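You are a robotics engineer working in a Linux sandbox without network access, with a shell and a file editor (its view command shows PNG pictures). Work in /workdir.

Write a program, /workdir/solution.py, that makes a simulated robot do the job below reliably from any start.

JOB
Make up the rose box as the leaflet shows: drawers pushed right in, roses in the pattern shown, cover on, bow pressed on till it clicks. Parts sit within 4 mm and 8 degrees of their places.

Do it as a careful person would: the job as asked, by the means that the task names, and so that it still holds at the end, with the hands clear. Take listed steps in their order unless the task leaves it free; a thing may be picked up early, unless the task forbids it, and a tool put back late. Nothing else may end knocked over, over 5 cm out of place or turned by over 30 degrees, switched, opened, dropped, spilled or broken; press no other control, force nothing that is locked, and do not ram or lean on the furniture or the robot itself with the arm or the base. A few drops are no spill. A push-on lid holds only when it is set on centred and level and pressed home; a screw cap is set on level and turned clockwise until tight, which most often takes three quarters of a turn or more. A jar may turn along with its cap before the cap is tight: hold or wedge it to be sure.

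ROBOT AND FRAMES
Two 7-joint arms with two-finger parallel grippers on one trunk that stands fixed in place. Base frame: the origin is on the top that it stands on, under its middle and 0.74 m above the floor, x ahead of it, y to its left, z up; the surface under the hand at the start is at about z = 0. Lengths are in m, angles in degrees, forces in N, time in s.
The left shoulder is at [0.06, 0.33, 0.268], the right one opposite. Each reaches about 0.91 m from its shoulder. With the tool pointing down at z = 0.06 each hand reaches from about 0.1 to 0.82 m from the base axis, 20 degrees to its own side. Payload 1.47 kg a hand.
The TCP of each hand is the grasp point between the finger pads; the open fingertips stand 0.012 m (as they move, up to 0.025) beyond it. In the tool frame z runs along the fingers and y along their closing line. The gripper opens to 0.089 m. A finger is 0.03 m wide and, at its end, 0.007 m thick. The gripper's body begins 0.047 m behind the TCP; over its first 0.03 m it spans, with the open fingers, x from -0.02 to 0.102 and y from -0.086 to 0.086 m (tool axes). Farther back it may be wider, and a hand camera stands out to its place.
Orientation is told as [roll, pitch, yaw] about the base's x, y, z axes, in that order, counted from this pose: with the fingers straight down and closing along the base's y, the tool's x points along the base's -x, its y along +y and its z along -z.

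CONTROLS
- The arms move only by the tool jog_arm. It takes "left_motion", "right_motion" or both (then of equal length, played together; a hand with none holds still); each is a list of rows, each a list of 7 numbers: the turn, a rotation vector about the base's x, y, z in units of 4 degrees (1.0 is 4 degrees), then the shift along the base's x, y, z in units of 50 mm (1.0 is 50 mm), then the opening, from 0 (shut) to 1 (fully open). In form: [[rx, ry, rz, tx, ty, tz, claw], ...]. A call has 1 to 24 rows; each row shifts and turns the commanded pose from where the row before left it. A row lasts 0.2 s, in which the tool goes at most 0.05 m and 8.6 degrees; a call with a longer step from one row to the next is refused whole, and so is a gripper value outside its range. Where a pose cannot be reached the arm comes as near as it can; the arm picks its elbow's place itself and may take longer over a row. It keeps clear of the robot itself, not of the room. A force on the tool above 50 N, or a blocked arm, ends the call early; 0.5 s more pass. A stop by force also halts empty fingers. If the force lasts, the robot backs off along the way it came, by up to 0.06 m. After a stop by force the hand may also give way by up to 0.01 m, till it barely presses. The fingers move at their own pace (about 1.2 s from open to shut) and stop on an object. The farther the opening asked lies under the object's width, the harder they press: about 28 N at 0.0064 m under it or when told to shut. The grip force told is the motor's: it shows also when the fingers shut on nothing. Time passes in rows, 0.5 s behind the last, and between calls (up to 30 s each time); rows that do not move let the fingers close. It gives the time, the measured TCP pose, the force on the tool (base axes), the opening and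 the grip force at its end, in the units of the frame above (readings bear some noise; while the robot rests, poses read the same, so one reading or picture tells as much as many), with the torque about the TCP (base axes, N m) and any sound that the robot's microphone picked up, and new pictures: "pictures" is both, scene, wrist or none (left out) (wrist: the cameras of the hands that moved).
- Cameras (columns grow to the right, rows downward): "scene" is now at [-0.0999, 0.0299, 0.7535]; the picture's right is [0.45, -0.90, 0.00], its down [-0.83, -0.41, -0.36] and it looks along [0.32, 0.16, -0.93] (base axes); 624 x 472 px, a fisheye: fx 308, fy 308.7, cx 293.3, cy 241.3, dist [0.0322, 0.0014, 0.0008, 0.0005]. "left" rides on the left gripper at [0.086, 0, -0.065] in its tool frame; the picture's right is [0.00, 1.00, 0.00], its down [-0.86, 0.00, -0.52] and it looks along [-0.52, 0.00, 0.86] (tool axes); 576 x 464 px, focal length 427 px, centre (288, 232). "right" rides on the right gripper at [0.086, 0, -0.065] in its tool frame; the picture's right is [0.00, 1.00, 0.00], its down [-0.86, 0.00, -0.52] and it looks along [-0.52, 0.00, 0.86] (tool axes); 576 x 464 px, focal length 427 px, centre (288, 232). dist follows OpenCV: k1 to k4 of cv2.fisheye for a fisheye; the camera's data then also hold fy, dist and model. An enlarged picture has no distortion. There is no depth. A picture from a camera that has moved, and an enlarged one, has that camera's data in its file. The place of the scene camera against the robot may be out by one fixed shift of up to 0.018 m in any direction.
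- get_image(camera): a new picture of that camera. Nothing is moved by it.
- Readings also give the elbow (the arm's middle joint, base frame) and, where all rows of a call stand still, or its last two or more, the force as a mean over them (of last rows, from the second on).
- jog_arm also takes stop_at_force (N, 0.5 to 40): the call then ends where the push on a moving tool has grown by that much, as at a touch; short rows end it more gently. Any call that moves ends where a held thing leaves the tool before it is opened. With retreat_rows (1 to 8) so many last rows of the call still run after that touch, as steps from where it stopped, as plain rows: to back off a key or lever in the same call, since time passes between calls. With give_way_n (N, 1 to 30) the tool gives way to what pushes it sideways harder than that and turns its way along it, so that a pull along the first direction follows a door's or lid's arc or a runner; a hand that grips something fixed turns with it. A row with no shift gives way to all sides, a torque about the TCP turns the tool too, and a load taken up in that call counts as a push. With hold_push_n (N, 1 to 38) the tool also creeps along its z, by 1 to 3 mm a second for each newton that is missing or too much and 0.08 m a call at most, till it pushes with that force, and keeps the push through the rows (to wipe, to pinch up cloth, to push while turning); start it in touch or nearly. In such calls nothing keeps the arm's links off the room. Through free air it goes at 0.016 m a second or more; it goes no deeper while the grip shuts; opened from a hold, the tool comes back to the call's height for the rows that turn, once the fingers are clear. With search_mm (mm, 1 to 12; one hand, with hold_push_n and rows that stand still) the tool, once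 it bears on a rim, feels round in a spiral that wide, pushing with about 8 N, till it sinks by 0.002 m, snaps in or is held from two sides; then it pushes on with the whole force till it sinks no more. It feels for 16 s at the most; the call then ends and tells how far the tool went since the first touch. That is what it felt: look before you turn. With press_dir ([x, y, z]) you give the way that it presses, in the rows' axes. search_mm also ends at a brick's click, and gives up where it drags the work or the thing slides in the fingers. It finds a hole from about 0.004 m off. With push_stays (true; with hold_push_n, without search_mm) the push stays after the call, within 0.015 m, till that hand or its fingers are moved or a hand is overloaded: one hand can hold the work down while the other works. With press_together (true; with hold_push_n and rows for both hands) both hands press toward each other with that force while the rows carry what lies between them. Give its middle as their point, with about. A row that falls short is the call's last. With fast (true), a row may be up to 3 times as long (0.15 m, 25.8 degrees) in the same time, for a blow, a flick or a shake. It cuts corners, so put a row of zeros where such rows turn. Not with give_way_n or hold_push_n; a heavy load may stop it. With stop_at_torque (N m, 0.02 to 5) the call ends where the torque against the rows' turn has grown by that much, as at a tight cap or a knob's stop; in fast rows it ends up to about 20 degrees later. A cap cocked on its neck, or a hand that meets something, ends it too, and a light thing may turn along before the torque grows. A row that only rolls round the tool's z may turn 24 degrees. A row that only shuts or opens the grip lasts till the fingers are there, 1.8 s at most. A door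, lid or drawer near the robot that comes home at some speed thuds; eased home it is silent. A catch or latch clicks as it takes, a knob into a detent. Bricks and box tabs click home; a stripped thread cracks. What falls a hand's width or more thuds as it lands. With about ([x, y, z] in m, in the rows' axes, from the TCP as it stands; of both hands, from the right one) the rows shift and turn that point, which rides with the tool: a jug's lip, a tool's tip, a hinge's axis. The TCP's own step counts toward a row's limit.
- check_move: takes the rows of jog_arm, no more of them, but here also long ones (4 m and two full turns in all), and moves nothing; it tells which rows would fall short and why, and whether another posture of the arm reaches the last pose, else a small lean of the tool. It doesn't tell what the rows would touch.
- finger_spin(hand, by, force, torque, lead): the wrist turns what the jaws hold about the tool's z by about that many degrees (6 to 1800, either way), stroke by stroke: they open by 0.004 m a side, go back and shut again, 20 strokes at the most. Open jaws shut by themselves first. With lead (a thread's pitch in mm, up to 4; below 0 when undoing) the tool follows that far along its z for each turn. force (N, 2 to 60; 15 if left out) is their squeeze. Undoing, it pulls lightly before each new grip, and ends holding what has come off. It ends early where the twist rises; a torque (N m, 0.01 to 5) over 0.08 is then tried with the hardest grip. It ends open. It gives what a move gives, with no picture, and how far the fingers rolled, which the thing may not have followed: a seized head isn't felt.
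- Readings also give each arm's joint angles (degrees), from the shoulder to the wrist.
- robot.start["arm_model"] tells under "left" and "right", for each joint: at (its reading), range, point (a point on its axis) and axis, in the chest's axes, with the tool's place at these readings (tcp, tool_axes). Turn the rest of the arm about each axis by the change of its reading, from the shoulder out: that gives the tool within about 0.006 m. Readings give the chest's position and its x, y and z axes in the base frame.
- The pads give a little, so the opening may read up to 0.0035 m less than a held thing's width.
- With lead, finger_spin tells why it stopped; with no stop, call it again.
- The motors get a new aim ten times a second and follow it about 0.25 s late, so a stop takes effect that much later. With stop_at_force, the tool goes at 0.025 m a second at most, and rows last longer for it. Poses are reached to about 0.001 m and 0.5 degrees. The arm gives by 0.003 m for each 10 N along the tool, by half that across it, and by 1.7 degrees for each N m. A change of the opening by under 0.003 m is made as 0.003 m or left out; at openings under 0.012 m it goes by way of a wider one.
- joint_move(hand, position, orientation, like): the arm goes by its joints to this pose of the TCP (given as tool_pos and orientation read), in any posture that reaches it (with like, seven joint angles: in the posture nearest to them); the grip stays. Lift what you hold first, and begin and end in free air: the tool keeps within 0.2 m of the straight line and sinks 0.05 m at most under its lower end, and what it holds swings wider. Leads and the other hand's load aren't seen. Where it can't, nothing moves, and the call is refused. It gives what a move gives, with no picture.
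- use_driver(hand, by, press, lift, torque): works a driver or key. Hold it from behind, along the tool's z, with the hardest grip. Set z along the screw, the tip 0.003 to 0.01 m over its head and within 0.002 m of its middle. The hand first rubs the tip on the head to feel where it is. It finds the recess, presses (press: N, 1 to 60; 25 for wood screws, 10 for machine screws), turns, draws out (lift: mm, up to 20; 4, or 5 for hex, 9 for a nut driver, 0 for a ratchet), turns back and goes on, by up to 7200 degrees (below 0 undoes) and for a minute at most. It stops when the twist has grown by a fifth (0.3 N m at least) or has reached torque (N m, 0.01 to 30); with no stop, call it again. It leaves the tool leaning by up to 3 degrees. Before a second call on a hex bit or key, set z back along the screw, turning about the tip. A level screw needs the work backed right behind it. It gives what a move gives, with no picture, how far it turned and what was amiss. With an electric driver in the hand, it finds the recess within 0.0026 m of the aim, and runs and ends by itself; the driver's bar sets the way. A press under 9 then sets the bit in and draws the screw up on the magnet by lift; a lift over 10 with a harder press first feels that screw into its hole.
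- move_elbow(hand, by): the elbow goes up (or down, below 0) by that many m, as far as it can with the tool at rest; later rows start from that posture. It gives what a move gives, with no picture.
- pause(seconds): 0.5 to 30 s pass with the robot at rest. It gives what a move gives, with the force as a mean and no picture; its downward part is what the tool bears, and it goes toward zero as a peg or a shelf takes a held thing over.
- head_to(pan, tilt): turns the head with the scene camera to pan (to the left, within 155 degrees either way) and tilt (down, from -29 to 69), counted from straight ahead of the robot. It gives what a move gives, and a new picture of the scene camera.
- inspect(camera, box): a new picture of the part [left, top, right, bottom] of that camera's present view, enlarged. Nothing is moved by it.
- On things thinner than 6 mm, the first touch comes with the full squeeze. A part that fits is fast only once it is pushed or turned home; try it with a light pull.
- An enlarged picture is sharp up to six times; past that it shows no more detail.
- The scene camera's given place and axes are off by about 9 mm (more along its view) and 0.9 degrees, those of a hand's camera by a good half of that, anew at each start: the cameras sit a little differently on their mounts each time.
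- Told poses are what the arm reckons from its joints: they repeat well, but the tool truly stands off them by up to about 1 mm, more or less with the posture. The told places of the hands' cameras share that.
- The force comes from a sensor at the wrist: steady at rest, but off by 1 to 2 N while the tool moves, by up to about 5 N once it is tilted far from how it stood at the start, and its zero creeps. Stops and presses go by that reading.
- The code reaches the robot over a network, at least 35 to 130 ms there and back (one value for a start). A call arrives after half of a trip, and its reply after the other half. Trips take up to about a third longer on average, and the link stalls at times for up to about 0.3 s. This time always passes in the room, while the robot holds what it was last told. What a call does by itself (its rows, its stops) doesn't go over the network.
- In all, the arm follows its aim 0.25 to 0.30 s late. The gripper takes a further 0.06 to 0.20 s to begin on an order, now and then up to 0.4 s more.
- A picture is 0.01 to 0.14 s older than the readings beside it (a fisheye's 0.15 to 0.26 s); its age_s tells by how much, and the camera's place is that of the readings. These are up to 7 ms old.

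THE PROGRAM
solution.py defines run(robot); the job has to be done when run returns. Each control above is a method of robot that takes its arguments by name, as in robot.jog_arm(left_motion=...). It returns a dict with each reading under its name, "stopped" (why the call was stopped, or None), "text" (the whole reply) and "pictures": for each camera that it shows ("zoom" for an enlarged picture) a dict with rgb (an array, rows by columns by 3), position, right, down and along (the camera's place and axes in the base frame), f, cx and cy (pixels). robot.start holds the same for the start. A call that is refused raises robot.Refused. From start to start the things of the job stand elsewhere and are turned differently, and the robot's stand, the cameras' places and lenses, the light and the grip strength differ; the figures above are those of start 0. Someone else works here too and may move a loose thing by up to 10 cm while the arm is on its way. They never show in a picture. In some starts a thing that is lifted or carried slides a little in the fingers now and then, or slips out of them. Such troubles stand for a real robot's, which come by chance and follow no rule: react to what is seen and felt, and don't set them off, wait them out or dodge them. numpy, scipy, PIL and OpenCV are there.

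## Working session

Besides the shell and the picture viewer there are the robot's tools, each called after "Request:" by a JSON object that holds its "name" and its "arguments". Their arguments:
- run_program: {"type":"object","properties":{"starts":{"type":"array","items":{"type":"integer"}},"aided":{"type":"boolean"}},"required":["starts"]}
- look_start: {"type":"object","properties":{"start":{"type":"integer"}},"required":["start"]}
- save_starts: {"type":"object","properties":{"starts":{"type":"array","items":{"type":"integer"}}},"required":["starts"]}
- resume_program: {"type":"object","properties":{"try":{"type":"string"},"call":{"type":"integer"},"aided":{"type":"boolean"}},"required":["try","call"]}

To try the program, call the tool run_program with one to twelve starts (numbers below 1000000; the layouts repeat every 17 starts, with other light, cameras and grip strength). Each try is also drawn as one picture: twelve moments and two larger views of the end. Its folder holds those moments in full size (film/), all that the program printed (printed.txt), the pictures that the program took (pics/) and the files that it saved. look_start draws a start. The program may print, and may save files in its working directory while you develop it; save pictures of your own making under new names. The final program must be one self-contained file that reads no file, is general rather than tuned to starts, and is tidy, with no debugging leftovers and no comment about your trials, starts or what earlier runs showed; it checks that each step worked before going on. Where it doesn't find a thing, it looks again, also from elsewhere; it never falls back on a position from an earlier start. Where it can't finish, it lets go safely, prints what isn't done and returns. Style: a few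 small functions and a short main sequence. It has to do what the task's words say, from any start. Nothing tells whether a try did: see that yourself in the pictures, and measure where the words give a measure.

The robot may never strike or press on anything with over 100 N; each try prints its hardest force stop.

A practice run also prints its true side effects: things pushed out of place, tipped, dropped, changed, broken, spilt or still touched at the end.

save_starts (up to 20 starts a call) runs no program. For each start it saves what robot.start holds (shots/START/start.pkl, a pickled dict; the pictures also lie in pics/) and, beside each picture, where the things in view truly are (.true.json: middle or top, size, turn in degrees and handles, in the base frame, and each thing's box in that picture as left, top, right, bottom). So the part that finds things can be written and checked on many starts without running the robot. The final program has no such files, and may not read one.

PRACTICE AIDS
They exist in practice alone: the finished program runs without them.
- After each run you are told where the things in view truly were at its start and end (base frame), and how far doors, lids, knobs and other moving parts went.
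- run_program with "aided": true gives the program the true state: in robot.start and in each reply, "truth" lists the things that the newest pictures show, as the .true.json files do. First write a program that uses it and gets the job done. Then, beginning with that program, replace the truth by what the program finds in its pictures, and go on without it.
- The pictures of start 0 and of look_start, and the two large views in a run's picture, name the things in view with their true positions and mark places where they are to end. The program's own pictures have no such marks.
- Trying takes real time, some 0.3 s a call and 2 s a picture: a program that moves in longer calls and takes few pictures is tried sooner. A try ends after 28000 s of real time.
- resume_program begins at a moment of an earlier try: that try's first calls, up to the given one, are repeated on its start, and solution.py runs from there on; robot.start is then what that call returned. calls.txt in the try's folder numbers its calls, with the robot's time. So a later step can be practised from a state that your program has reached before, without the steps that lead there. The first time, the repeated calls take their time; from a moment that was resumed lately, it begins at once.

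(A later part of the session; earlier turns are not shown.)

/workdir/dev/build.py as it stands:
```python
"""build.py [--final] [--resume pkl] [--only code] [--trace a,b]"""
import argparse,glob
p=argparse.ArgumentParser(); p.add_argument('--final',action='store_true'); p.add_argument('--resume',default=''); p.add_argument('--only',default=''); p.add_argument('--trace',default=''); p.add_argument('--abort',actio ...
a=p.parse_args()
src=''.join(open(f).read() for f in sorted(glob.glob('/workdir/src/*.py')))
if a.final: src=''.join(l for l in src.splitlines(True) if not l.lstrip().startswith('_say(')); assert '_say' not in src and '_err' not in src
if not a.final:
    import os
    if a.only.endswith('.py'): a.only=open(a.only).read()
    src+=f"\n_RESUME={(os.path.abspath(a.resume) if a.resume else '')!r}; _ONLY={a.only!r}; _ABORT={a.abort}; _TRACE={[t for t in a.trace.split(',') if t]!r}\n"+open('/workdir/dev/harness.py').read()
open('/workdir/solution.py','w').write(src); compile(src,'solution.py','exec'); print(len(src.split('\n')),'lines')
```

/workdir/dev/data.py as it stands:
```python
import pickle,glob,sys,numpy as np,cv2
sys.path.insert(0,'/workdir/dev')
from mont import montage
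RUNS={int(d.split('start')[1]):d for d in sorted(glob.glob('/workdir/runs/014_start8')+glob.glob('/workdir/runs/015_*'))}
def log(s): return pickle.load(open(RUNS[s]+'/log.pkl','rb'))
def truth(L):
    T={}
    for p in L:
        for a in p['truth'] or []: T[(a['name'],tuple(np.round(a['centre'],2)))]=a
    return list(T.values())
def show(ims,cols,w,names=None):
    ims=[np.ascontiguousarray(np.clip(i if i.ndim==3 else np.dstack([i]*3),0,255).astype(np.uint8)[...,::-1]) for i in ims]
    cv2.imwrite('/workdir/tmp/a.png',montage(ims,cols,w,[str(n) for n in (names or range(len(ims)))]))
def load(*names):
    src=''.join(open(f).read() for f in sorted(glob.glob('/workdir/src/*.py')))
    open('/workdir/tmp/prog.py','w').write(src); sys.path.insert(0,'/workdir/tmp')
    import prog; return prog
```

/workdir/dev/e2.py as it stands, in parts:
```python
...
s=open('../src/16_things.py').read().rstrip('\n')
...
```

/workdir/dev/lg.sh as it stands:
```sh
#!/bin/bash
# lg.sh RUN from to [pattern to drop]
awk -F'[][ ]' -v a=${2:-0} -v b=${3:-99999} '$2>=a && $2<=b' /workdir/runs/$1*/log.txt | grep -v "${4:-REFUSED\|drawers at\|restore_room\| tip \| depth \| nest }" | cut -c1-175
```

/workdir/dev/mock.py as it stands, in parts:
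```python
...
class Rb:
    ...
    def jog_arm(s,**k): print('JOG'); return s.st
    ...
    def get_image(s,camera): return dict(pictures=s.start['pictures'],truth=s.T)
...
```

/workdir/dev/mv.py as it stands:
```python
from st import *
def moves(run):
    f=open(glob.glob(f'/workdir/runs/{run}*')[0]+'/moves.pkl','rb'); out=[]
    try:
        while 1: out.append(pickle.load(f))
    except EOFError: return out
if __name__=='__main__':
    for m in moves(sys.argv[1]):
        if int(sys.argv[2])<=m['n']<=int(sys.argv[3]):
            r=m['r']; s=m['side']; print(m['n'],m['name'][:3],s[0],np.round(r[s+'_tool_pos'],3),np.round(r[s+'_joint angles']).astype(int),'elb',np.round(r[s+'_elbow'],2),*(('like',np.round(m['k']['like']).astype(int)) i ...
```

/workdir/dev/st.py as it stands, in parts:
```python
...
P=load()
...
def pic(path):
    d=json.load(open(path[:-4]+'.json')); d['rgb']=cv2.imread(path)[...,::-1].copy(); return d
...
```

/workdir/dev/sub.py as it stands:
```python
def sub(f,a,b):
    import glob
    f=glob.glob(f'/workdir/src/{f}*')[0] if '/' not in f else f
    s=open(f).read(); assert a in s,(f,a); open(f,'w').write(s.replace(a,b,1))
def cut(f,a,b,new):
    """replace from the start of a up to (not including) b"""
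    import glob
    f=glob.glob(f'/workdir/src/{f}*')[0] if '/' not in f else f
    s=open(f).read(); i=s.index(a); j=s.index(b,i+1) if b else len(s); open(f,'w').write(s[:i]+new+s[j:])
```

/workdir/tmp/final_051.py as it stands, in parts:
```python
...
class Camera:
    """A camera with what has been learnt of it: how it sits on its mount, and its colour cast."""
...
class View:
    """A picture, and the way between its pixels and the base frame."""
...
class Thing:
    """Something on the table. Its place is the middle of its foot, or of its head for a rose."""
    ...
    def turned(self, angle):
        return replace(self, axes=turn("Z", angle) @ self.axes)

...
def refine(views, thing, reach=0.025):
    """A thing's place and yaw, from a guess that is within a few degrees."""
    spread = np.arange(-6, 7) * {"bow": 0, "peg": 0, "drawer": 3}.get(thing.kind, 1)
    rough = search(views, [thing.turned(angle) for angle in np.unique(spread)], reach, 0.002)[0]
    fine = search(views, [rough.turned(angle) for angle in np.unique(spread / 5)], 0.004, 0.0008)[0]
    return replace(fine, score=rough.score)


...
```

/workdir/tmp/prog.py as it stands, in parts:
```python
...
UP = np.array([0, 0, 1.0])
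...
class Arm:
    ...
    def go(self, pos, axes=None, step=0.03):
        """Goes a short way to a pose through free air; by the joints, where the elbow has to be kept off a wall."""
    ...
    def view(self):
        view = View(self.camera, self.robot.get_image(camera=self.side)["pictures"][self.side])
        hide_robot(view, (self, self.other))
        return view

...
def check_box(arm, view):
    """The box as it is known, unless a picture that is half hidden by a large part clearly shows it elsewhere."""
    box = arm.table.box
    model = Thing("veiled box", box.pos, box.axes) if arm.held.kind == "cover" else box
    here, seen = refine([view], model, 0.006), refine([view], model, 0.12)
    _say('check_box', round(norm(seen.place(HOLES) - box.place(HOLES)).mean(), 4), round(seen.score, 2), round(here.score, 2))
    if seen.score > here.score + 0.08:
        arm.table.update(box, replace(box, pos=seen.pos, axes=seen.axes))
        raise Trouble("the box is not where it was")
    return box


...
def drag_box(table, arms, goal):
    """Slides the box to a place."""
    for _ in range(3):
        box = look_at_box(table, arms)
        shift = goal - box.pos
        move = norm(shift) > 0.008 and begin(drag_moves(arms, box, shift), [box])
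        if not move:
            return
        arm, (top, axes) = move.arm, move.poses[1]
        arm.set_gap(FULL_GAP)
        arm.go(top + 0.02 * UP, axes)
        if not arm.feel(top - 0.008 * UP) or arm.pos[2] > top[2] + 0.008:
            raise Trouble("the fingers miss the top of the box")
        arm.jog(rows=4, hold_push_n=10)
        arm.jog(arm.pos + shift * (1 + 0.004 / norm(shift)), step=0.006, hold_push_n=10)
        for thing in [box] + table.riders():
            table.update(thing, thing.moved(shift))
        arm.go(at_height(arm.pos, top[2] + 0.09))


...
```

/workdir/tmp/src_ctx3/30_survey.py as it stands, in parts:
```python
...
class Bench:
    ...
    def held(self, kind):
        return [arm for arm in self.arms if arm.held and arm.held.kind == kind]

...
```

View /workdir/tmp/a.png

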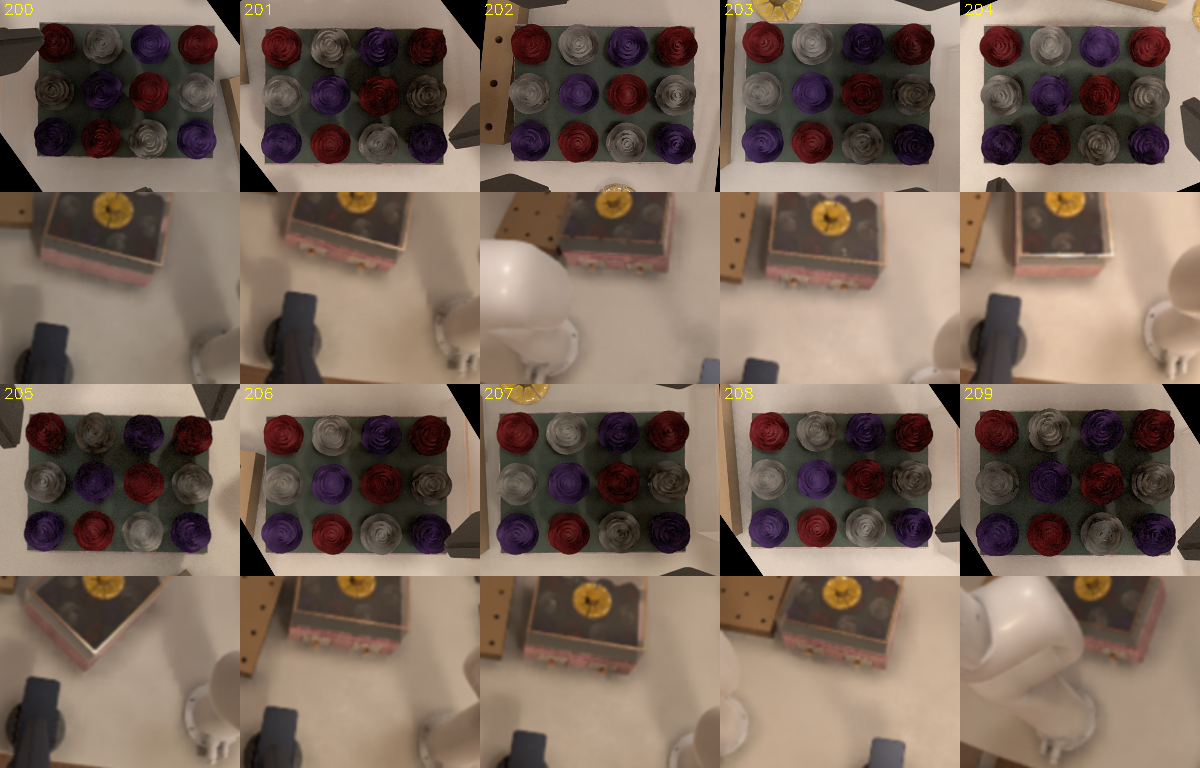

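```bash
cd /workdir/dev && python3 build.py --abort && grep -l "force" ../runs/04[5-9]*/log.txt ../runs/050*/log.txt | wc -l; grep -h "above 50\|overload\|force on the tool" ../runs/04[0-9]*/log.txt ../runs/050*/log.txt | cut -c1-170 | head; awk '{printf "%s:%s:%.1f ", $1, substr($4,1,3), $2-p; p=$2}' ../runs/051_start209/calls.txt | cut -c1-100; tail -32 ../runs/051_start209/calls.txt | awk '{printf "%s:%s:%.1f ", $1, substr($4,1,3), $2-p; p=$2}'
```

```text
2436 lines
1
[937 1695s]    text: stopped in row 9 (left hand): the force on the tool passed its limit at 50 N (the readings are from after the stop); the commanded pose is now the me
1:joi:5.4 2:joi:1.7 3:hea:1.7 4:ins:0.2 5:ins:0.2 6:ins:0.2 7:joi:3.3 8:joi:1.1 9:joi:1.4 10:joi:3.1
425:jog:723.4 426:jog:2.6 427:jog:1.3 428:jog:1.3 429:jog:1.3 430:jog:1.4 431:jog:1.3 432:jog:1.3 433:jog:1.2 434:jog:2.0 435:joi:2.5 436:jog:1.7 437:get:0.1 438:jog:1.1 439:get:0.2 440:jog:1.5 441:jog:2.6 442:jog:1.7 443:jog:1.5 444:jog:1.1 445:joi:2.2 446:get:0.2 447:jog:1.3 448:jog:1.5 449:jog:1.1 450:jog:3.2 451:jog:1.3 452:jog:1.3 453:jog:1.5 454:jog:1.7 455:joi:4.3 456:joi:1.0 
```

Request:
{"name": "run_program", "arguments": {"starts": [209], "aided": true}}

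```text
start 209: the program ran to its end; ended at 754 s after 451 calls; force stops 0; side effects: none; picture: runs/052_start209/film.png
truly, at the start (base frame, m): rose box middle [0.28, 0.317, 0.037], turned -92.0 degrees; soap drawer middle [0.416, 0.139, 0.015], turned 176.0 degrees; soap drawer middle [0.557, 0.073, 0.015], turned -163.0 degrees; soap rose middle [0.497, 0.608, 0.031], turned 95.0 degrees; soap rose middle [0.408, 0.561, 0.038], turned -89.0 degrees; soap rose middle [0.283, 0.692, 0.031], turned -22.0 degrees; soap rose middle [0.35, 0.561, 0.038], turned -89.0 degrees; soap rose middle [0.35, 0.475, 0.038], turned -73.0 degrees; soap rose middle [0.291, 0.618, 0.038], turned -89.0 degrees; soap rose middle [0.292, 0.56, 0.038], turned -89.0 degrees; soap rose middle [0.293, 0.502, 0.038], turned -89.0 degrees; soap rose middle [0.077, 0.597, 0.031], turned 57.0 degrees; soap rose middle [0.234, 0.559, 0.038], turned -89.0 degrees; soap rose middle [0.15, 0.476, 0.031], turned 2.0 degrees; clear cover middle [0.25, 0.086, 0.037], turned 1.0 degrees; dotted bow middle [0.438, 0.364, 0.015], turned -89.0 degrees
truly, at the end (base frame, m): rose box middle [0.287, 0.318, 0.037], turned -90.0 degrees; soap drawer middle [0.249, 0.367, 0.019], turned -90.0 degrees; soap drawer middle [0.249, 0.268, 0.019], turned -90.0 degrees; soap rose middle [0.337, 0.243, 0.078], turned 49.0 degrees; soap rose middle [0.237, 0.292, 0.078], turned -35.0 degrees; soap rose middle [0.237, 0.393, 0.078], turned -43.0 degrees; soap rose middle [0.286, 0.293, 0.078], turned -49.0 degrees; soap rose middle [0.287, 0.393, 0.078], turned -104.0 degrees; soap rose middle [0.336, 0.293, 0.078], turned -106.0 degrees; soap rose middle [0.237, 0.343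, 0.078], turned -150.0 degrees; soap rose middle [0.337, 0.343, 0.078], turned -120.0 degrees; soap rose middle [0.236, 0.243, 0.078], turned -17.0 degrees; soap rose middle [0.337, 0.393, 0.078], turned 58.0 degrees; soap rose middle [0.287, 0.243, 0.078], turned -150.0 degrees; soap rose middle [0.287, 0.343, 0.078], turned -40.0 degrees; clear cover middle [0.288, 0.318, 0.103], turned 90.0 degrees
The rose box is made up.
[451] END real 710s cpu 57s
```

```bash
cd /workdir/dev && cat > cmpc.py <<'E'
import sys,difflib
def rd(r):
    out=[];p=0
    for l in open(f'/workdir/runs/{r}/calls.txt'):
        a=l.split(); out.append((int(a[0]),a[3][:3],round(float(a[1])-p,1))); p=float(a[1])
    return out
a,b=rd(sys.argv[1]),rd(sys.argv[2])
key=lambda c:(c[1],round(c[2]/1.0) if c[1]=='jog' else 0)
f=lambda l:' '.join(f'{n}:{k}:{t}' for n,k,t in l)
for op,i1,i2,j1,j2 in difflib.SequenceMatcher(None,[c[1] for c in a],[c[1] for c in b],autojunk=False).get_opcodes():
    if op!='equal': print(op,'|',f(a[max(i1-2,0):i2+2]),'|',f(b[max(j1-2,0):j2+2]))
    else:
        for x,y in zip(a[i1:i2],b[j1:j2]):
            if x[1]=='jog' and abs(x[2]-y[2])>0.75: print('  dur',x,y)
E
python3 cmpc.py 051_start209 052_start209 | cut -c1-220 | head -50; grep -B3 -A2 "passed its limit" ../runs/04*/log.txt | cut -c1-200
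```

```text
  dur (80, 'jog', 5.5) (80, 'jog', 1.4)
  dur (81, 'jog', 1.8) (81, 'jog', 5.5)
insert | 81:jog:1.8 82:jog:1.5 83:joi:1.6 84:get:0.1 | 81:jog:5.5 82:jog:2.2 83:jog:1.6 84:jog:0.8 85:joi:1.6 86:get:0.1
insert | 82:jog:1.5 83:joi:1.6 84:get:0.1 85:joi:1.6 | 84:jog:0.8 85:joi:1.6 86:get:0.1 87:joi:1.4 88:get:0.1 89:joi:1.9 90:get:0.2 91:jog:1.4 92:get:0.1 93:jog:1.6 94:jog:2.5 95:jog:1.8 96:jog:1.7 97:jog:1.1 98:joi:2.1 
  dur (86, 'jog', 1.4) (111, 'jog', 2.5)
  dur (88, 'jog', 1.5) (113, 'jog', 3.9)
  dur (89, 'jog', 1.5) (114, 'jog', 3.7)
insert | 91:jog:0.9 92:joi:1.6 93:get:0.1 94:joi:1.4 | 116:jog:1.5 117:joi:2.1 118:jog:2.1 119:get:0.2 120:joi:1.9
insert | 128:get:0.2 129:joi:3.4 130:joi:2.5 131:joi:2.7 | 154:get:0.1 155:joi:6.7 156:get:0.1 157:joi:3.2 158:joi:3.3
delete | 130:joi:2.5 131:joi:2.7 132:get:0.2 133:joi:2.9 134:get:0.2 | 157:joi:3.2 158:joi:3.3 159:joi:1.9 160:jog:1.3
delete | 132:get:0.2 133:joi:2.9 134:get:0.2 135:jog:2.3 136:get:0.2 137:jog:1.4 138:jog:2.5 139:jog:2.0 140:jog:1.8 141:jog:1.2 142:joi:1.8 143:get:0.2 144:jog:2.6 145:jog:4.4 | 158:joi:3.3 159:joi:1.9 160:jog:1.3 161:j
  dur (144, 'jog', 2.6) (160, 'jog', 1.3)
  dur (145, 'jog', 4.4) (161, 'jog', 1.9)
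  dur (148, 'jog', 3.4) (164, 'jog', 5.5)
  dur (149, 'jog', 1.4) (165, 'jog', 2.7)
  dur (150, 'jog', 2.2) (166, 'jog', 1.0)
delete | 149:jog:1.4 150:jog:2.2 151:joi:2.2 152:jog:1.3 153:get:0.2 | 165:jog:2.7 166:jog:1.0 167:jog:1.1 168:joi:1.5
delete | 151:joi:2.2 152:jog:1.3 153:get:0.2 154:joi:2.2 155:jog:2.1 156:jog:1.1 157:jog:3.9 158:jog:3.7 159:jog:1.1 160:jog:1.9 161:joi:2.0 162:jog:2.2 163:get:0.1 164:joi:7.5 165:get:0.2 | 166:jog:1.0 167:jog:1.1 168:j
  dur (170, 'jog', 5.5) (174, 'jog', 1.5)
  dur (171, 'jog', 2.7) (175, 'jog', 1.7)
delete | 176:joi:6.2 177:joi:1.4 178:joi:2.6 179:jog:1.3 180:jog:1.9 181:jog:1.5 182:jog:2.0 183:jog:1.5 184:jog:0.9 185:joi:1.7 186:get:0.1 187:joi:3.0 188:jog:1.5 | 180:joi:3.0 181:joi:1.6 182:joi:3.5 183:jog:1.4
  dur (198, 'jog', 2.0) (193, 'jog', 1.2)
  dur (221, 'jog', 2.5) (216, 'jog', 1.7)
  dur (250, 'jog', 2.5) (245, 'jog', 1.7)
../runs/045_start57/log.txt-[931 1656s] drawers at [0.1, -0.6]
../runs/045_start57/log.txt-[931 1656s] set aside red(0.212,-0.022,0.093 y80 t80 s0.67)<0.5,-1.4 t69> left [ 0.41 -0.07  0.02] 7.4 110
../runs/045_start57/log.txt-[935 1691s] hover red(0.212,-0.021,0.093 y80 t80 s0.66)<0.0,-0.4 t69> [-0.0002  0.0001  0.    ] 0.55
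../runs/045_start57/log.txt:[937 1695s]    text: stopped in row 9 (left hand): the force on the tool passed its limit at 50 N (the readings are from after the stop); the commanded pose is now the meas
../runs/045_start57/log.txt-[938 1696s] TROUBLE the fingers met something above a red rose | take:1582 < set_aside:1657 < fetch:2163
../runs/045_start57/log.txt-[958 1728s] surveyed walls [0.71, 0.48, 2.0] missing {} real 763s
```

```bash
cd /workdir/dev && python3 - <<'E'
p=0;s=''
for l in open('/workdir/runs/051_start209/calls.txt'):
    a=l.split(); n=int(a[0]); d=float(a[1])-p; p=float(a[1]); k=a[3][:3]
    if n<60: continue
    s+= f'\n[{n}]G ' if k=='get' and not s.rstrip().endswith(('G',)) and len(s.split('\n')[-1])>60 else 'G ' if k=='get' else 'J ' if k=='joi' else f'{d:.1f} '
print(s)
E
python3 mv.py 052_start209 66 84 | cut -c1-150
```

```text
J G 1.2 G 1.7 2.5 1.6 1.5 1.1 J 4.3 1.4 1.9 J 1.6 G J 1.5 1.9 1.5 5.5 1.8 1.5 J 
[84]G J 1.4 1.9 1.5 1.5 1.5 0.9 J G J G J G 1.6 G 1.6 2.2 1.9 1.7 1.1 J 
[106]G 2.6 4.5 1.0 0.9 3.5 1.3 2.3 J 1.3 G J J J 2.5 1.0 3.9 3.7 1.1 1.8 J 2.1 
[128]G J J J G J G 2.3 G 1.4 2.5 2.0 1.8 1.2 J G 2.6 4.4 1.1 0.9 3.4 1.4 2.2 J 1.3 
[153]G J 2.1 1.1 3.9 3.7 1.1 1.9 J 2.2 G J G J 1.3 2.0 1.5 5.5 2.7 1.6 0.9 J 
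[175]G J J J 1.3 1.9 1.5 2.0 1.5 0.9 J G J 1.5 1.9 1.5 1.3 1.5 0.9 J J J 
[197]G 2.0 G 1.5 2.5 2.0 1.7 1.1 J G 1.4 2.8 1.3 1.7 1.1 G J 1.7 
[215]G 1.2 G 1.8 2.4 2.1 2.5 1.1 J G 2.2 2.6 1.4 1.6 1.1 G J 1.7 
[233]G 1.2 G 1.5 2.5 2.2 1.7 1.1 J G 1.4 2.6 1.3 1.7 1.1 G J 2.5 
[251]G 1.3 G 1.5 2.6 2.1 1.7 1.1 J G 1.2 2.8 1.0 1.7 1.2 G J 1.8 
[269]G 1.4 1.8 2.2 2.3 1.7 1.1 J G 2.0 2.7 1.3 1.7 1.9 G J 2.6 
[286]G 1.5 G 1.5 2.5 2.1 1.7 1.1 J G 1.4 2.7 1.1 1.5 1.3 G J 1.7 
[304]G 1.2 G 1.6 2.5 2.1 1.8 1.1 J G 1.6 2.8 1.3 1.5 1.3 G J 1.7 
[322]G 1.5 G 1.8 2.2 2.2 1.6 1.1 J G 1.4 2.7 1.3 1.7 1.3 G J 1.7 
[340]G 1.4 G 1.6 2.5 2.1 1.7 1.2 J G 1.4 2.6 1.1 1.7 1.4 G J 1.7 
[358]G 1.2 G 1.5 2.5 2.2 1.7 1.1 J G 1.4 3.0 1.3 1.5 1.3 G J 1.7 
[376]G 1.3 G 1.5 2.3 2.0 1.7 1.1 J J G 1.4 2.8 1.1 1.7 1.3 G J 1.7 
[395]G 1.2 G 1.8 2.5 2.1 1.7 1.1 J G 1.4 2.7 1.3 1.7 1.3 G J 1.7 
[413]G J G 1.8 G 1.7 2.3 1.6 2.0 1.1 J G 1.6 2.6 1.3 1.3 1.3 1.4 1.3 1.3 1.2 2.0 J 1.7 
[437]G 1.1 G 1.5 2.6 1.7 1.5 1.1 J G 1.3 1.5 1.1 3.2 1.3 1.3 1.5 1.7 J J 
66 jog l [0.436 0.363 0.037] [-19   5  13 148  -4  27  28] elb [0.14 0.34 0.56] [-0.3  0.2  0.5] 0.016 
67 jog l [0.435 0.362 0.077] [-18  -2  14 147   0  35  25] elb [0.1  0.33 0.56] [ 0.   0.3 -0.5] 0.016 
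68 jog l [0.436 0.362 0.117] [-18  -8  13 145   2  42  24] elb [0.07 0.32 0.56] [ 0.   0.5 -0.3] 0.016 
69 joi l [0.489 0.491 0.117] [-25   7   5 128   0  45  10] elb [0.14 0.36 0.55] like [-24   7   3 129  -1  45  10] 
70 jog l [0.489 0.488 0.037] [-24  17   4 131  -2  32  11] elb [0.18 0.38 0.53] [0.3 0.4 0.3] 0.016 STOP
71 jog l [0.489 0.488 0.037] [-24  17   4 131  -2  32  11] elb [0.18 0.38 0.53] [0.3 0.5 0. ] 0.0452 
72 jog l [0.489 0.488 0.128] [-24   5   4 128   0  46  10] elb [0.13 0.36 0.56] [ 0.1  0.4 -0.2] 0.0452 
73 joi l [0.279 0.283 0.225] [ 15 -41  18 153 -14  81 121] elb [-0.09  0.35  0.52] like [ 16 -41  17 153 -14  81 122] 
74 jog l [0.28  0.282 0.225] [ 15 -41  18 152 -14  81 122] elb [-0.09  0.35  0.52] [ 0.6  0.7 -0.3] 0.0889 
76 joi l [0.279 0.318 0.176] [  6 -53  -2 166  -2  67 122] elb [-0.14  0.35  0.49] like [  5 -53  -2 166  -1  67 122] 
77 jog l [0.28  0.318 0.106] [  5 -44  -2 174  -2  50 122] elb [-0.1   0.35  0.51] [ 0.   0.4 -0.2] 0.0889 
78 jog l [0.279 0.318 0.086] [  5 -40  -2 176  -2  44 122] elb [-0.09  0.34  0.53] [0.1 0.4 0.9] 0.0889 STOP
79 jog l [0.28  0.318 0.086] [  5 -40  -1 176  -2  44 122] elb [-0.09  0.34  0.53] [-0.2  0.5  0.8] 0.0889 STOP
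80 jog l [0.28  0.318 0.086] [  4 -40  -2 176  -2  44 122] elb [-0.09  0.34  0.53] [-2.   2.   7.5] 0.0893 
81 jog l [0.422 0.317 0.086] [  4  -6  -2 150   0  36 120] elb [0.08 0.33 0.57] [-2.4  0.8  8.9] 0.0897 
82 jog l [0.464 0.317 0.085] [  3   2  -2 141   0  37 119] elb [0.12 0.33 0.56] [-2.6  0.4  9.9] 0.0893 
83 jog l [0.462 0.317 0.171] [  3  -9  -1 136  -1  53 120] elb [0.07 0.33 0.57] [ 0.   0.7 -0.1] 0.0889 
84 jog l [0.464 0.317 0.176] [  3  -9  -1 135   0  53 119] elb [0.07 0.33 0.57] [ 0.1  0.3 -0.2] 0.0889 
```

```bash
cd /workdir && cat > solution.py <<'E'
def run(robot):
    print(robot.start["text"][:400])
E
```

```text
(no output)
```

Request:
{"name": "resume_program", "arguments": {"try": "runs/051_start209", "call": 81}}

```text
start 209: the program ran to its end; ended at 162 s after 0 calls; force stops 1, the hardest at 54 N; side effects: rb box is still touched; picture: runs/053_start209/film.png
truly, at the start (base frame, m): rose box middle [0.28, 0.317, 0.037], turned -92.0 degrees; soap drawer middle [0.416, 0.139, 0.015], turned 176.0 degrees; soap drawer middle [0.557, 0.073, 0.015], turned -163.0 degrees; soap rose middle [0.497, 0.608, 0.031], turned 95.0 degrees; soap rose middle [0.408, 0.561, 0.038], turned -89.0 degrees; soap rose middle [0.283, 0.692, 0.031], turned -22.0 degrees; soap rose middle [0.35, 0.561, 0.038], turned -89.0 degrees; soap rose middle [0.35, 0.475, 0.038], turned -73.0 degrees; soap rose middle [0.291, 0.618, 0.038], turned -89.0 degrees; soap rose middle [0.292, 0.56, 0.038], turned -89.0 degrees; soap rose middle [0.293, 0.502, 0.038], turned -89.0 degrees; soap rose middle [0.077, 0.597, 0.031], turned 57.0 degrees; soap rose middle [0.234, 0.559, 0.038], turned -89.0 degrees; soap rose middle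 [0.15, 0.476, 0.031], turned 2.0 degrees; clear cover middle [0.25, 0.086, 0.037], turned 1.0 degrees; dotted bow middle [0.438, 0.364, 0.015], turned -89.0 degrees
truly, at the end (base frame, m): rose box middle [0.477, 0.323, 0.037], turned -90.0 degrees; soap drawer middle [0.416, 0.139, 0.015], turned 176.0 degrees; soap drawer middle [0.557, 0.073, 0.015], turned -163.0 degrees; soap rose middle [0.497, 0.608, 0.031], turned 95.0 degrees; soap rose middle [0.408, 0.561, 0.038], turned -89.0 degrees; soap rose middle [0.409, 0.503, 0.038], turned -89.0 degrees; soap rose middle [0.283, 0.692, 0.031], turned -22.0 degrees; soap rose middle [0.35, 0.561, 0.038], turned -89.0 degrees; soap rose middle [0.35, 0.475, 0.038], turned -73.0 degrees; soap rose middle [0.291, 0.618, 0.038], turned -89.0 degrees; soap rose middle [0.292, 0.56, 0.038], turned -89.0 degrees; soap rose middle [0.293, 0.502, 0.038], turned -89.0 degrees; soap rose middle [0.077, 0.597, 0.031], turned 57.0 degrees; soap rose middle [0.234, 0.559, 0.038], turned -89.0 degrees; soap rose middle [0.15, 0.476, 0.031], turned 2.0 degrees; clear cover middle [0.25, 0.086, 0.037], turned 1.0 degrees
time: 162.0
left_tool_pos: [0.4327, 0.3108, 0.085]
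left_orientation: [0.9, 1.2, 61.6]
left_ft_force: [-3.5, 0.1, 2.5]
left_ft_torque: [-0.05, -0.03, 0.15]
left_finger_gap: 0.0897
left_grasp_force: 2.5
left_joint angles: [-20.8, -3.2, 23.6, 146.6, 3.2, 37.7, -118.2]
left_elbow: [0.0971, 0.322, 0.5629]
right_tool_pos: [0.4147, -0.5353, 0.4095]
right_orientation: [-0.1, 0.1, -74.9]
right_ft_force: [-
```

```bash
cd /workdir && cp tmp/final_051.py solution.py; ls runs/053_start209/film runs/053_start209/pics | tr '\n' ' '; cat runs/053_start209/printed.txt | tail -3; cd dev; bash lg.sh 052_start209 50 100 | head -12; python3 - <<'E'
import cv2,glob,numpy as np
fs=sorted(glob.glob('/workdir/runs/053_start209/film/*.png'))
a=cv2.imread(fs[-1]); print(a.shape)
ps=sorted(glob.glob('/workdir/runs/051_start209/pics/*left.png'),key=lambda f:int(f.split('/')[-1].split('_')[0]))
print([p.split('/')[-1] for p in ps if 60<int(p.split('/')[-1].split('_')[0])<110])
E
```

```text
runs/053_start209/film: 00_0s.png 01_13s.png 02_23s.png 03_36s.png 04_49s.png 05_64s.png 06_82s.png 07_97s.png 08_110s.png 09_133s.png 10_150s.png 11_162s.png right_tool_pos: [0.4147, -0.5353, 0.4095]
right_orientation: [-0.1, 0.1, -74.9]
right_ft_force: [-
[59 108s] surveyed walls [0.71, 0.85, 2.0] missing {} real 82s
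[59 108s] == make_room real 82 cpu 14
[59 108s] room 9.1 [0.18 0.   0.  ] [bow(0.438,0.365,0.000 y0 s0.72)<-0.0,0.6>] left 23
[59 108s] set aside bow(0.438,0.365,0.000 y0 s0.72)<-0.0,0.6> left [0.49 0.49 0.  ] 1.2 180
[63 124s] hover bow(0.437,0.364,0.000 y0 s0.74)<-1.2,-0.4> [-0.001  -0.0009  0.    ] 0.73
[86 166s] == fetch [12 13] real 136 cpu 23
[86 166s] plan drawer(0.416,0.133,0.000 y176 s0.56)<0.2,0.4 -0.2> left 12 3.4 180
[92 171s] hover drawer(0.416,0.133,0.000 y175 s0.67)<0.2,0.3 -0.8> [-0.0002  0.0002  0.    ] 0.47
[99 182s] check_box 0.0012 0.76 0.76
(400, 640, 3)
['062_left.png', '064_left.png', '067_left.png', '071_left.png', '075_left.png', '078_left.png', '080_left.png', '094_left.png', '105_left.png']ls: cannot access 'runs/053_start209/pics': No such file or directory
```

View /workdir/runs/053_start209/film.png

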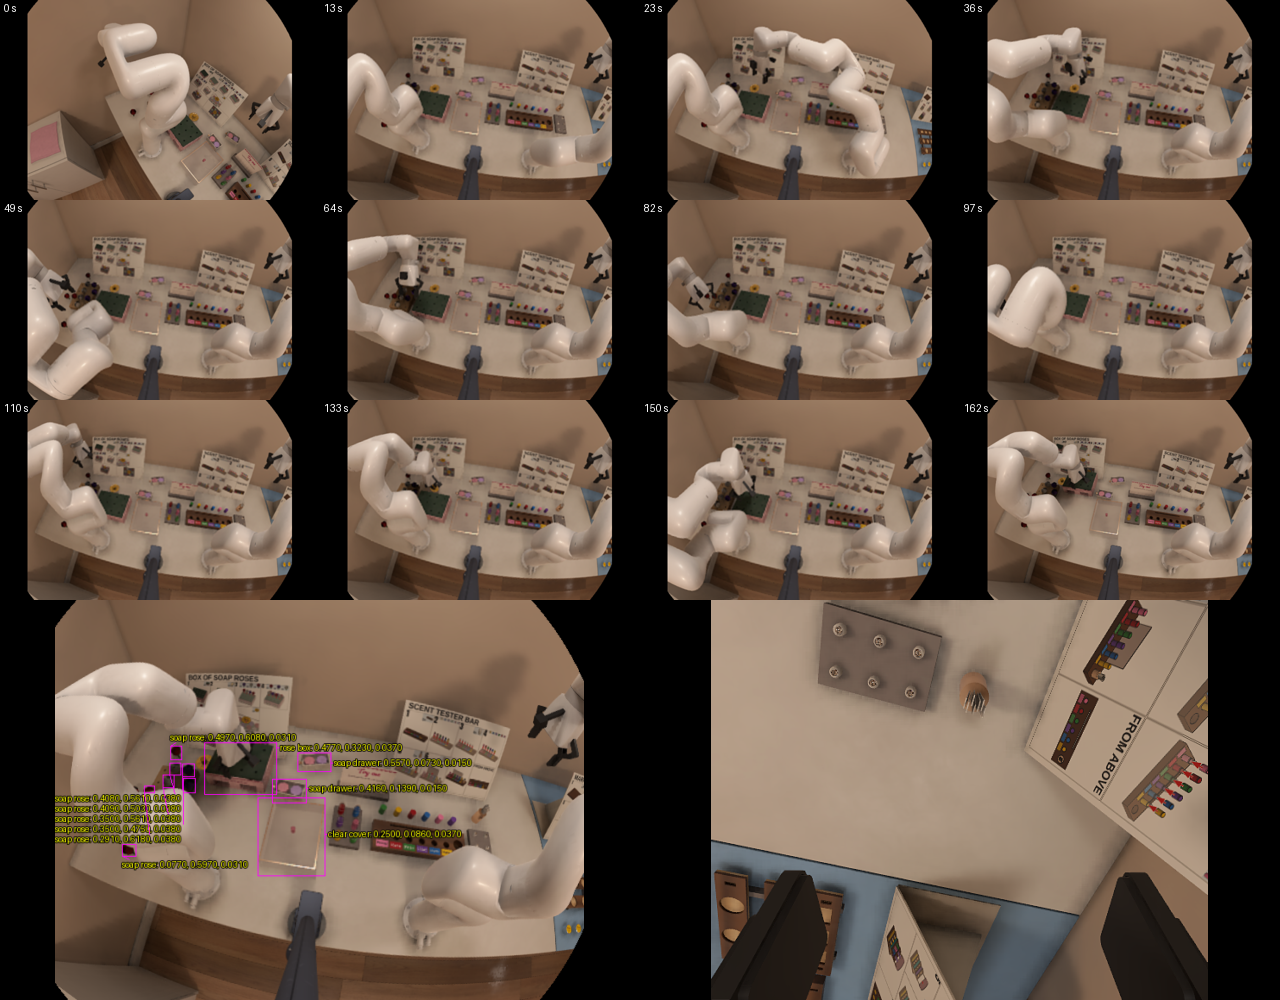

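```bash
cd /workdir/dev && python3 build.py --abort >/dev/null; python3 - <<'E'
from st import *
ims=[]
for n in ('078','080','094','105'):
    v=P.View(P.Camera(),pic(f'/workdir/runs/051_start209/pics/{n}_left.png'))
    b=P.refine([v],P.Thing('box',np.array([0.37,0.317,0])).turned(-92),0.13)
    print(n,v.eye.round(3),b.pos.round(4),round(b.yaw,1),round(b.score,2))
    ims.append(v.picture['rgb'])
show(ims[1:3],2,400)
E
cp ../tmp/final_051.py ../solution.py; sed -n 72,84p ../runs/051_start209/calls.txt | tr '\n' ';'; grep -h " room " ../runs/0[34]*/log.txt | grep -o "\[0.1[0-9]* [^]]*\]" | sort | uniq -c
```

```text
078 [0.386 0.275 0.19 ] [0.273  0.3222 0.    ] -92.2 0.15
080 [0.396 0.292 0.142] [0.4924 0.4085 0.    ] -98.6 0.04
094 [0.275 0.31  0.324] [0.2765 0.3206 0.    ] -92.2 0.85
105 [0.455 0.309 0.323] [0.4728 0.3208 0.    ] -90.0 0.87
72 144.4 s jog_arm;73 146.2 s joint_move;74 147.8 s jog_arm;75 148.1 s get_image;76 149.8 s joint_move;77 151.3 s jog_arm;78 153.2 s jog_arm;79 154.7 s jog_arm;80 160.2 s jog_arm;81 162.0 s jog_arm;82 163.5 s jog_arm;83 165.1 s joint_move;84 165.2 s get_image;      1 [0.105 0.    0.   ]
      2 [0.165 0.    0.   ]
      2 [0.18 0.   0.  ]
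```

View /workdir/tmp/a.png

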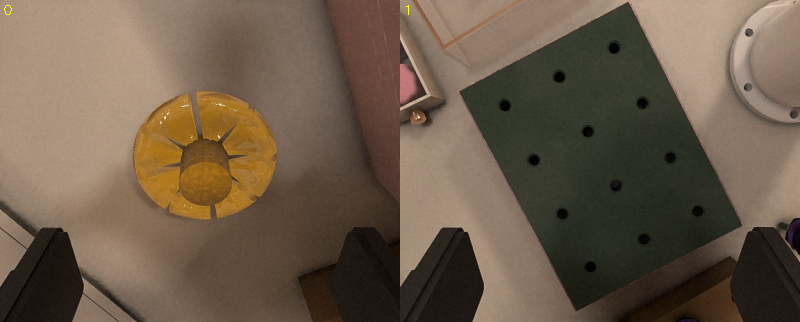

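```bash
cd /workdir && cat > solution.py <<'E'
def run(robot):
    print(robot.start["left_tool_pos"])
E
```

```text
(no output)
```

Request:
{"name": "resume_program", "arguments": {"try": "runs/051_start209", "call": 79}}

```text
start 209: the program ran to its end; ended at 155 s after 0 calls; force stops 0; side effects: rb box is still touched; picture: runs/054_start209/film.png
truly, at the start (base frame, m): rose box middle [0.28, 0.317, 0.037], turned -92.0 degrees; soap drawer middle [0.416, 0.139, 0.015], turned 176.0 degrees; soap drawer middle [0.557, 0.073, 0.015], turned -163.0 degrees; soap rose middle [0.497, 0.608, 0.031], turned 95.0 degrees; soap rose middle [0.408, 0.561, 0.038], turned -89.0 degrees; soap rose middle [0.283, 0.692, 0.031], turned -22.0 degrees; soap rose middle [0.35, 0.561, 0.038], turned -89.0 degrees; soap rose middle [0.35, 0.475, 0.038], turned -73.0 degrees; soap rose middle [0.291, 0.618, 0.038], turned -89.0 degrees; soap rose middle [0.292, 0.56, 0.038], turned -89.0 degrees; soap rose middle [0.293, 0.502, 0.038], turned -89.0 degrees; soap rose middle [0.077, 0.597, 0.031], turned 57.0 degrees; soap rose middle [0.234, 0.559, 0.038], turned -89.0 degrees; soap rose middle [0.15, 0.476, 0.031], turned 2.0 degrees; clear cover middle [0.25, 0.086, 0.037], turned 1.0 degrees; dotted bow middle [0.438, 0.364, 0.015], turned -89.0 degrees
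truly, at the end (base frame, m): rose box middle [0.334, 0.323, 0.037], turned -92.0 degrees; soap drawer middle [0.416, 0.139, 0.015], turned 176.0 degrees; soap drawer middle [0.557, 0.073, 0.015], turned -163.0 degrees; soap rose middle [0.497, 0.608, 0.031], turned 95.0 degrees; soap rose middle [0.408, 0.561, 0.038], turned -89.0 degrees; soap rose middle [0.283, 0.692, 0.031], turned -22.0 degrees; soap rose middle [0.35, 0.561, 0.038], turned -89.0 degrees; soap rose middle [0.35, 0.475, 0.038], turned -73.0 degrees; soap rose middle [0.291, 0.618, 0.038], turned -89.0 degrees; soap rose middle [0.292, 0.56, 0.038], turned -89.0 degrees; soap rose middle [0.293, 0.502, 0.038], turned -89.0 degrees; soap rose middle [0.077, 0.597, 0.031], turned 57.0 degrees; soap rose middle [0.234, 0.559, 0.038], turned -89.0 degrees; soap rose middle [0.15, 0.476, 0.031], turned 2.0 degrees; clear cover middle [0.25, 0.086, 0.037], turned 1.0 degrees; dotted bow middle [0.489, 0.487, 0.015], turned -89.0 degrees
[0.283, 0.3165, 0.0835]
```

```bash
cd /workdir && cat > solution.py <<'E'
import numpy as np
def run(robot):
    p = lambda r: print(r["time"], r["left_tool_pos"], r["left_ft_force"], r["stopped"])
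    p(robot.start)
    robot.get_image(camera="left")
    z = robot.start["left_tool_pos"][2]
    p(robot.jog_arm(left_motion=[[0,0,0,0,0,(0.104-z)/3/0.05,1]]*3))
    robot.get_image(camera="left")
    p(robot.jog_arm(left_motion=[[0,0,0,0,0,-0.1,1]]*6, stop_at_force=3))
    p(robot.jog_arm(left_motion=[[0,0,0,0,0,0,1]]*4, hold_push_n=10))
    for rows in (24, 7):
        r = robot.jog_arm(left_motion=[[0,0,0,0.12,0,0,1]]*rows, hold_push_n=10, stop_at_force=10)
        p(r)
        if r["stopped"]:
            break
E
```

```text
(no output)
```

Request:
{"name": "resume_program", "arguments": {"try": "runs/051_start209", "call": 76}}

```text
start 209: the program ran to its end; ended at 157 s after 6 calls; force stops 0; side effects: rb box is still touched; picture: runs/055_start209/film.png
truly, at the start (base frame, m): rose box middle [0.28, 0.317, 0.037], turned -92.0 degrees; soap drawer middle [0.416, 0.139, 0.015], turned 176.0 degrees; soap drawer middle [0.557, 0.073, 0.015], turned -163.0 degrees; soap rose middle [0.497, 0.608, 0.031], turned 95.0 degrees; soap rose middle [0.408, 0.561, 0.038], turned -89.0 degrees; soap rose middle [0.283, 0.692, 0.031], turned -22.0 degrees; soap rose middle [0.35, 0.561, 0.038], turned -89.0 degrees; soap rose middle [0.35, 0.475, 0.038], turned -73.0 degrees; soap rose middle [0.291, 0.618, 0.038], turned -89.0 degrees; soap rose middle [0.292, 0.56, 0.038], turned -89.0 degrees; soap rose middle [0.293, 0.502, 0.038], turned -89.0 degrees; soap rose middle [0.077, 0.597, 0.031], turned 57.0 degrees; soap rose middle [0.234, 0.559, 0.038], turned -89.0 degrees; soap rose middle [0.15, 0.476, 0.031], turned 2.0 degrees; clear cover middle [0.25, 0.086, 0.037], turned 1.0 degrees; dotted bow middle [0.438, 0.364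, 0.015], turned -89.0 degrees
truly, at the end (base frame, m): rose box middle [0.362, 0.327, 0.037], turned -93.0 degrees; soap drawer middle [0.416, 0.139, 0.015], turned 176.0 degrees; soap drawer middle [0.557, 0.073, 0.015], turned -163.0 degrees; soap rose middle [0.283, 0.692, 0.031], turned -22.0 degrees; soap rose middle [0.35, 0.475, 0.038], turned -73.0 degrees; soap rose middle [0.291, 0.618, 0.038], turned -89.0 degrees; soap rose middle [0.292, 0.56, 0.038], turned -89.0 degrees; soap rose middle [0.293, 0.502, 0.038], turned -89.0 degrees; soap rose middle [0.234, 0.559, 0.038], turned -89.0 degrees; clear cover middle [0.25, 0.086, 0.037], turned 1.0 degrees; rose carrier middle [0.321, 0.56, 0.017], turned -89.0 degrees; leaflet middle [0.65, 0.391, 0.133], turned -90.0 degrees; lilac tester bottle middle [0.315, -0.046, 0.037], turned -90.0 degrees; honey tester bottle middle [0.269, -0.046, 0.037], turned -90.0 degrees; rose tester bottle middle [0.361, -0.046, 0.037], turned -90.0 degrees; blotter cup middle [0.435, -0.56, 0.045], turned -90.0 degrees
149.8 [0.2801, 0.3176, 0.176] [0.2, 0.4, -0.1] None
151.2 [0.2801, 0.3177, 0.1036] [0.0, 0.3, -0.2] None
153.2 [0.28, 0.3177, 0.086] [-0.8, 0.3, 0.8] stopped in row 6 (left hand): the force on the tool changed by as much as was asked; the commanded pose now lies on the row's line, as far along as the tool got
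154.7 [0.2831, 0.3164, 0.0833] [0.8, -2.4, 7.9] None
156.8 [0.3113, 0.3177, 0.0827] [0.1, 1.5, 2.0] stopped in row 6 (left hand): the force on the tool changed by as much as was asked; the commanded pose now lies on the row's line, as far along as the tool got
```

```bash
cd /workdir/dev && python3 build.py --abort >/dev/null; python3 - <<'E'
from st import *
ims=[]
for f in sorted(glob.glob('/workdir/runs/055_start209/pics/*left.png'))[-2:]:
    v=P.View(P.Camera(),pic(f))
    for reach in (0.12,0.006):
        b=P.refine([v],P.Thing('box',np.array([0.28,0.317,0])).turned(-92),reach)
        print(f[-14:],v.eye.round(3),b.pos.round(4),round(b.yaw,1),round(b.score,2))
    ims.append(v.picture['rgb'])
show(ims,2,400)
E
cp ../tmp/final_051.py ../solution.py
```

```text
s/099_left.png [0.234 0.245 0.24 ] [0.2802 0.3211 0.    ] -92.2 0.56
s/099_left.png [0.234 0.245 0.24 ] [0.2802 0.3211 0.    ] -92.2 0.56
s/101_left.png [0.234 0.245 0.168] [0.3305 0.332  0.    ] -92.4 0.21
s/101_left.png [0.234 0.245 0.168] [0.2862 0.311  0.    ] -90.0 0.03
```

View /workdir/tmp/a.png

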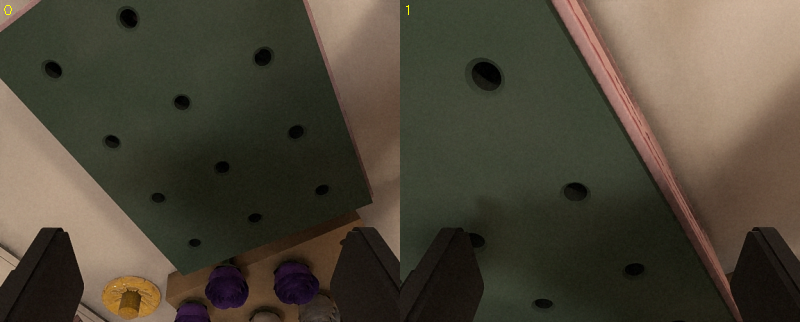

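```bash
cd /workdir/dev && cat > e.py <<'E'
from sub import *
sub('50','''    """The box as it is known, unless a picture that is half hidden by a large part clearly shows it elsewhere."""
    box = arm.table.box
    model = Thing("veiled box", box.pos, box.axes) if arm.held.kind == "cover" else box
''','''    """The box as it is known, unless a picture that shows only a part of it clearly shows it elsewhere."""
    box = arm.table.box
    model = Thing("veiled box", box.pos, box.axes) if arm.held and arm.held.kind == "cover" else box
''')
sub('60','''        arm.go(top + 0.02 * UP, axes)
''','''        arm.go(top + 0.02 * UP, axes)
        check_box(arm, arm.view())
''')
E
python3 e.py && python3 build.py --abort; grep -c "restore " ../runs/04[7-9]*/log.txt | grep -v ":0" | tr '\n' ' '
```

```text
2437 lines
../runs/047_start68/log.txt:1 ../runs/047_start72/log.txt:1 ../runs/047_start74/log.txt:1 ../runs/047_start78/log.txt:1 ../runs/047_start82/log.txt:1 ../runs/047_start91/log.txt:1 ../runs/048_start107/log.txt:1 ../runs/048_start108/log.txt:1 ../runs/048_start116/log.txt:1 ../runs/048_start144/log.txt:1 ../runs/049_start82/log.txt:1 
```

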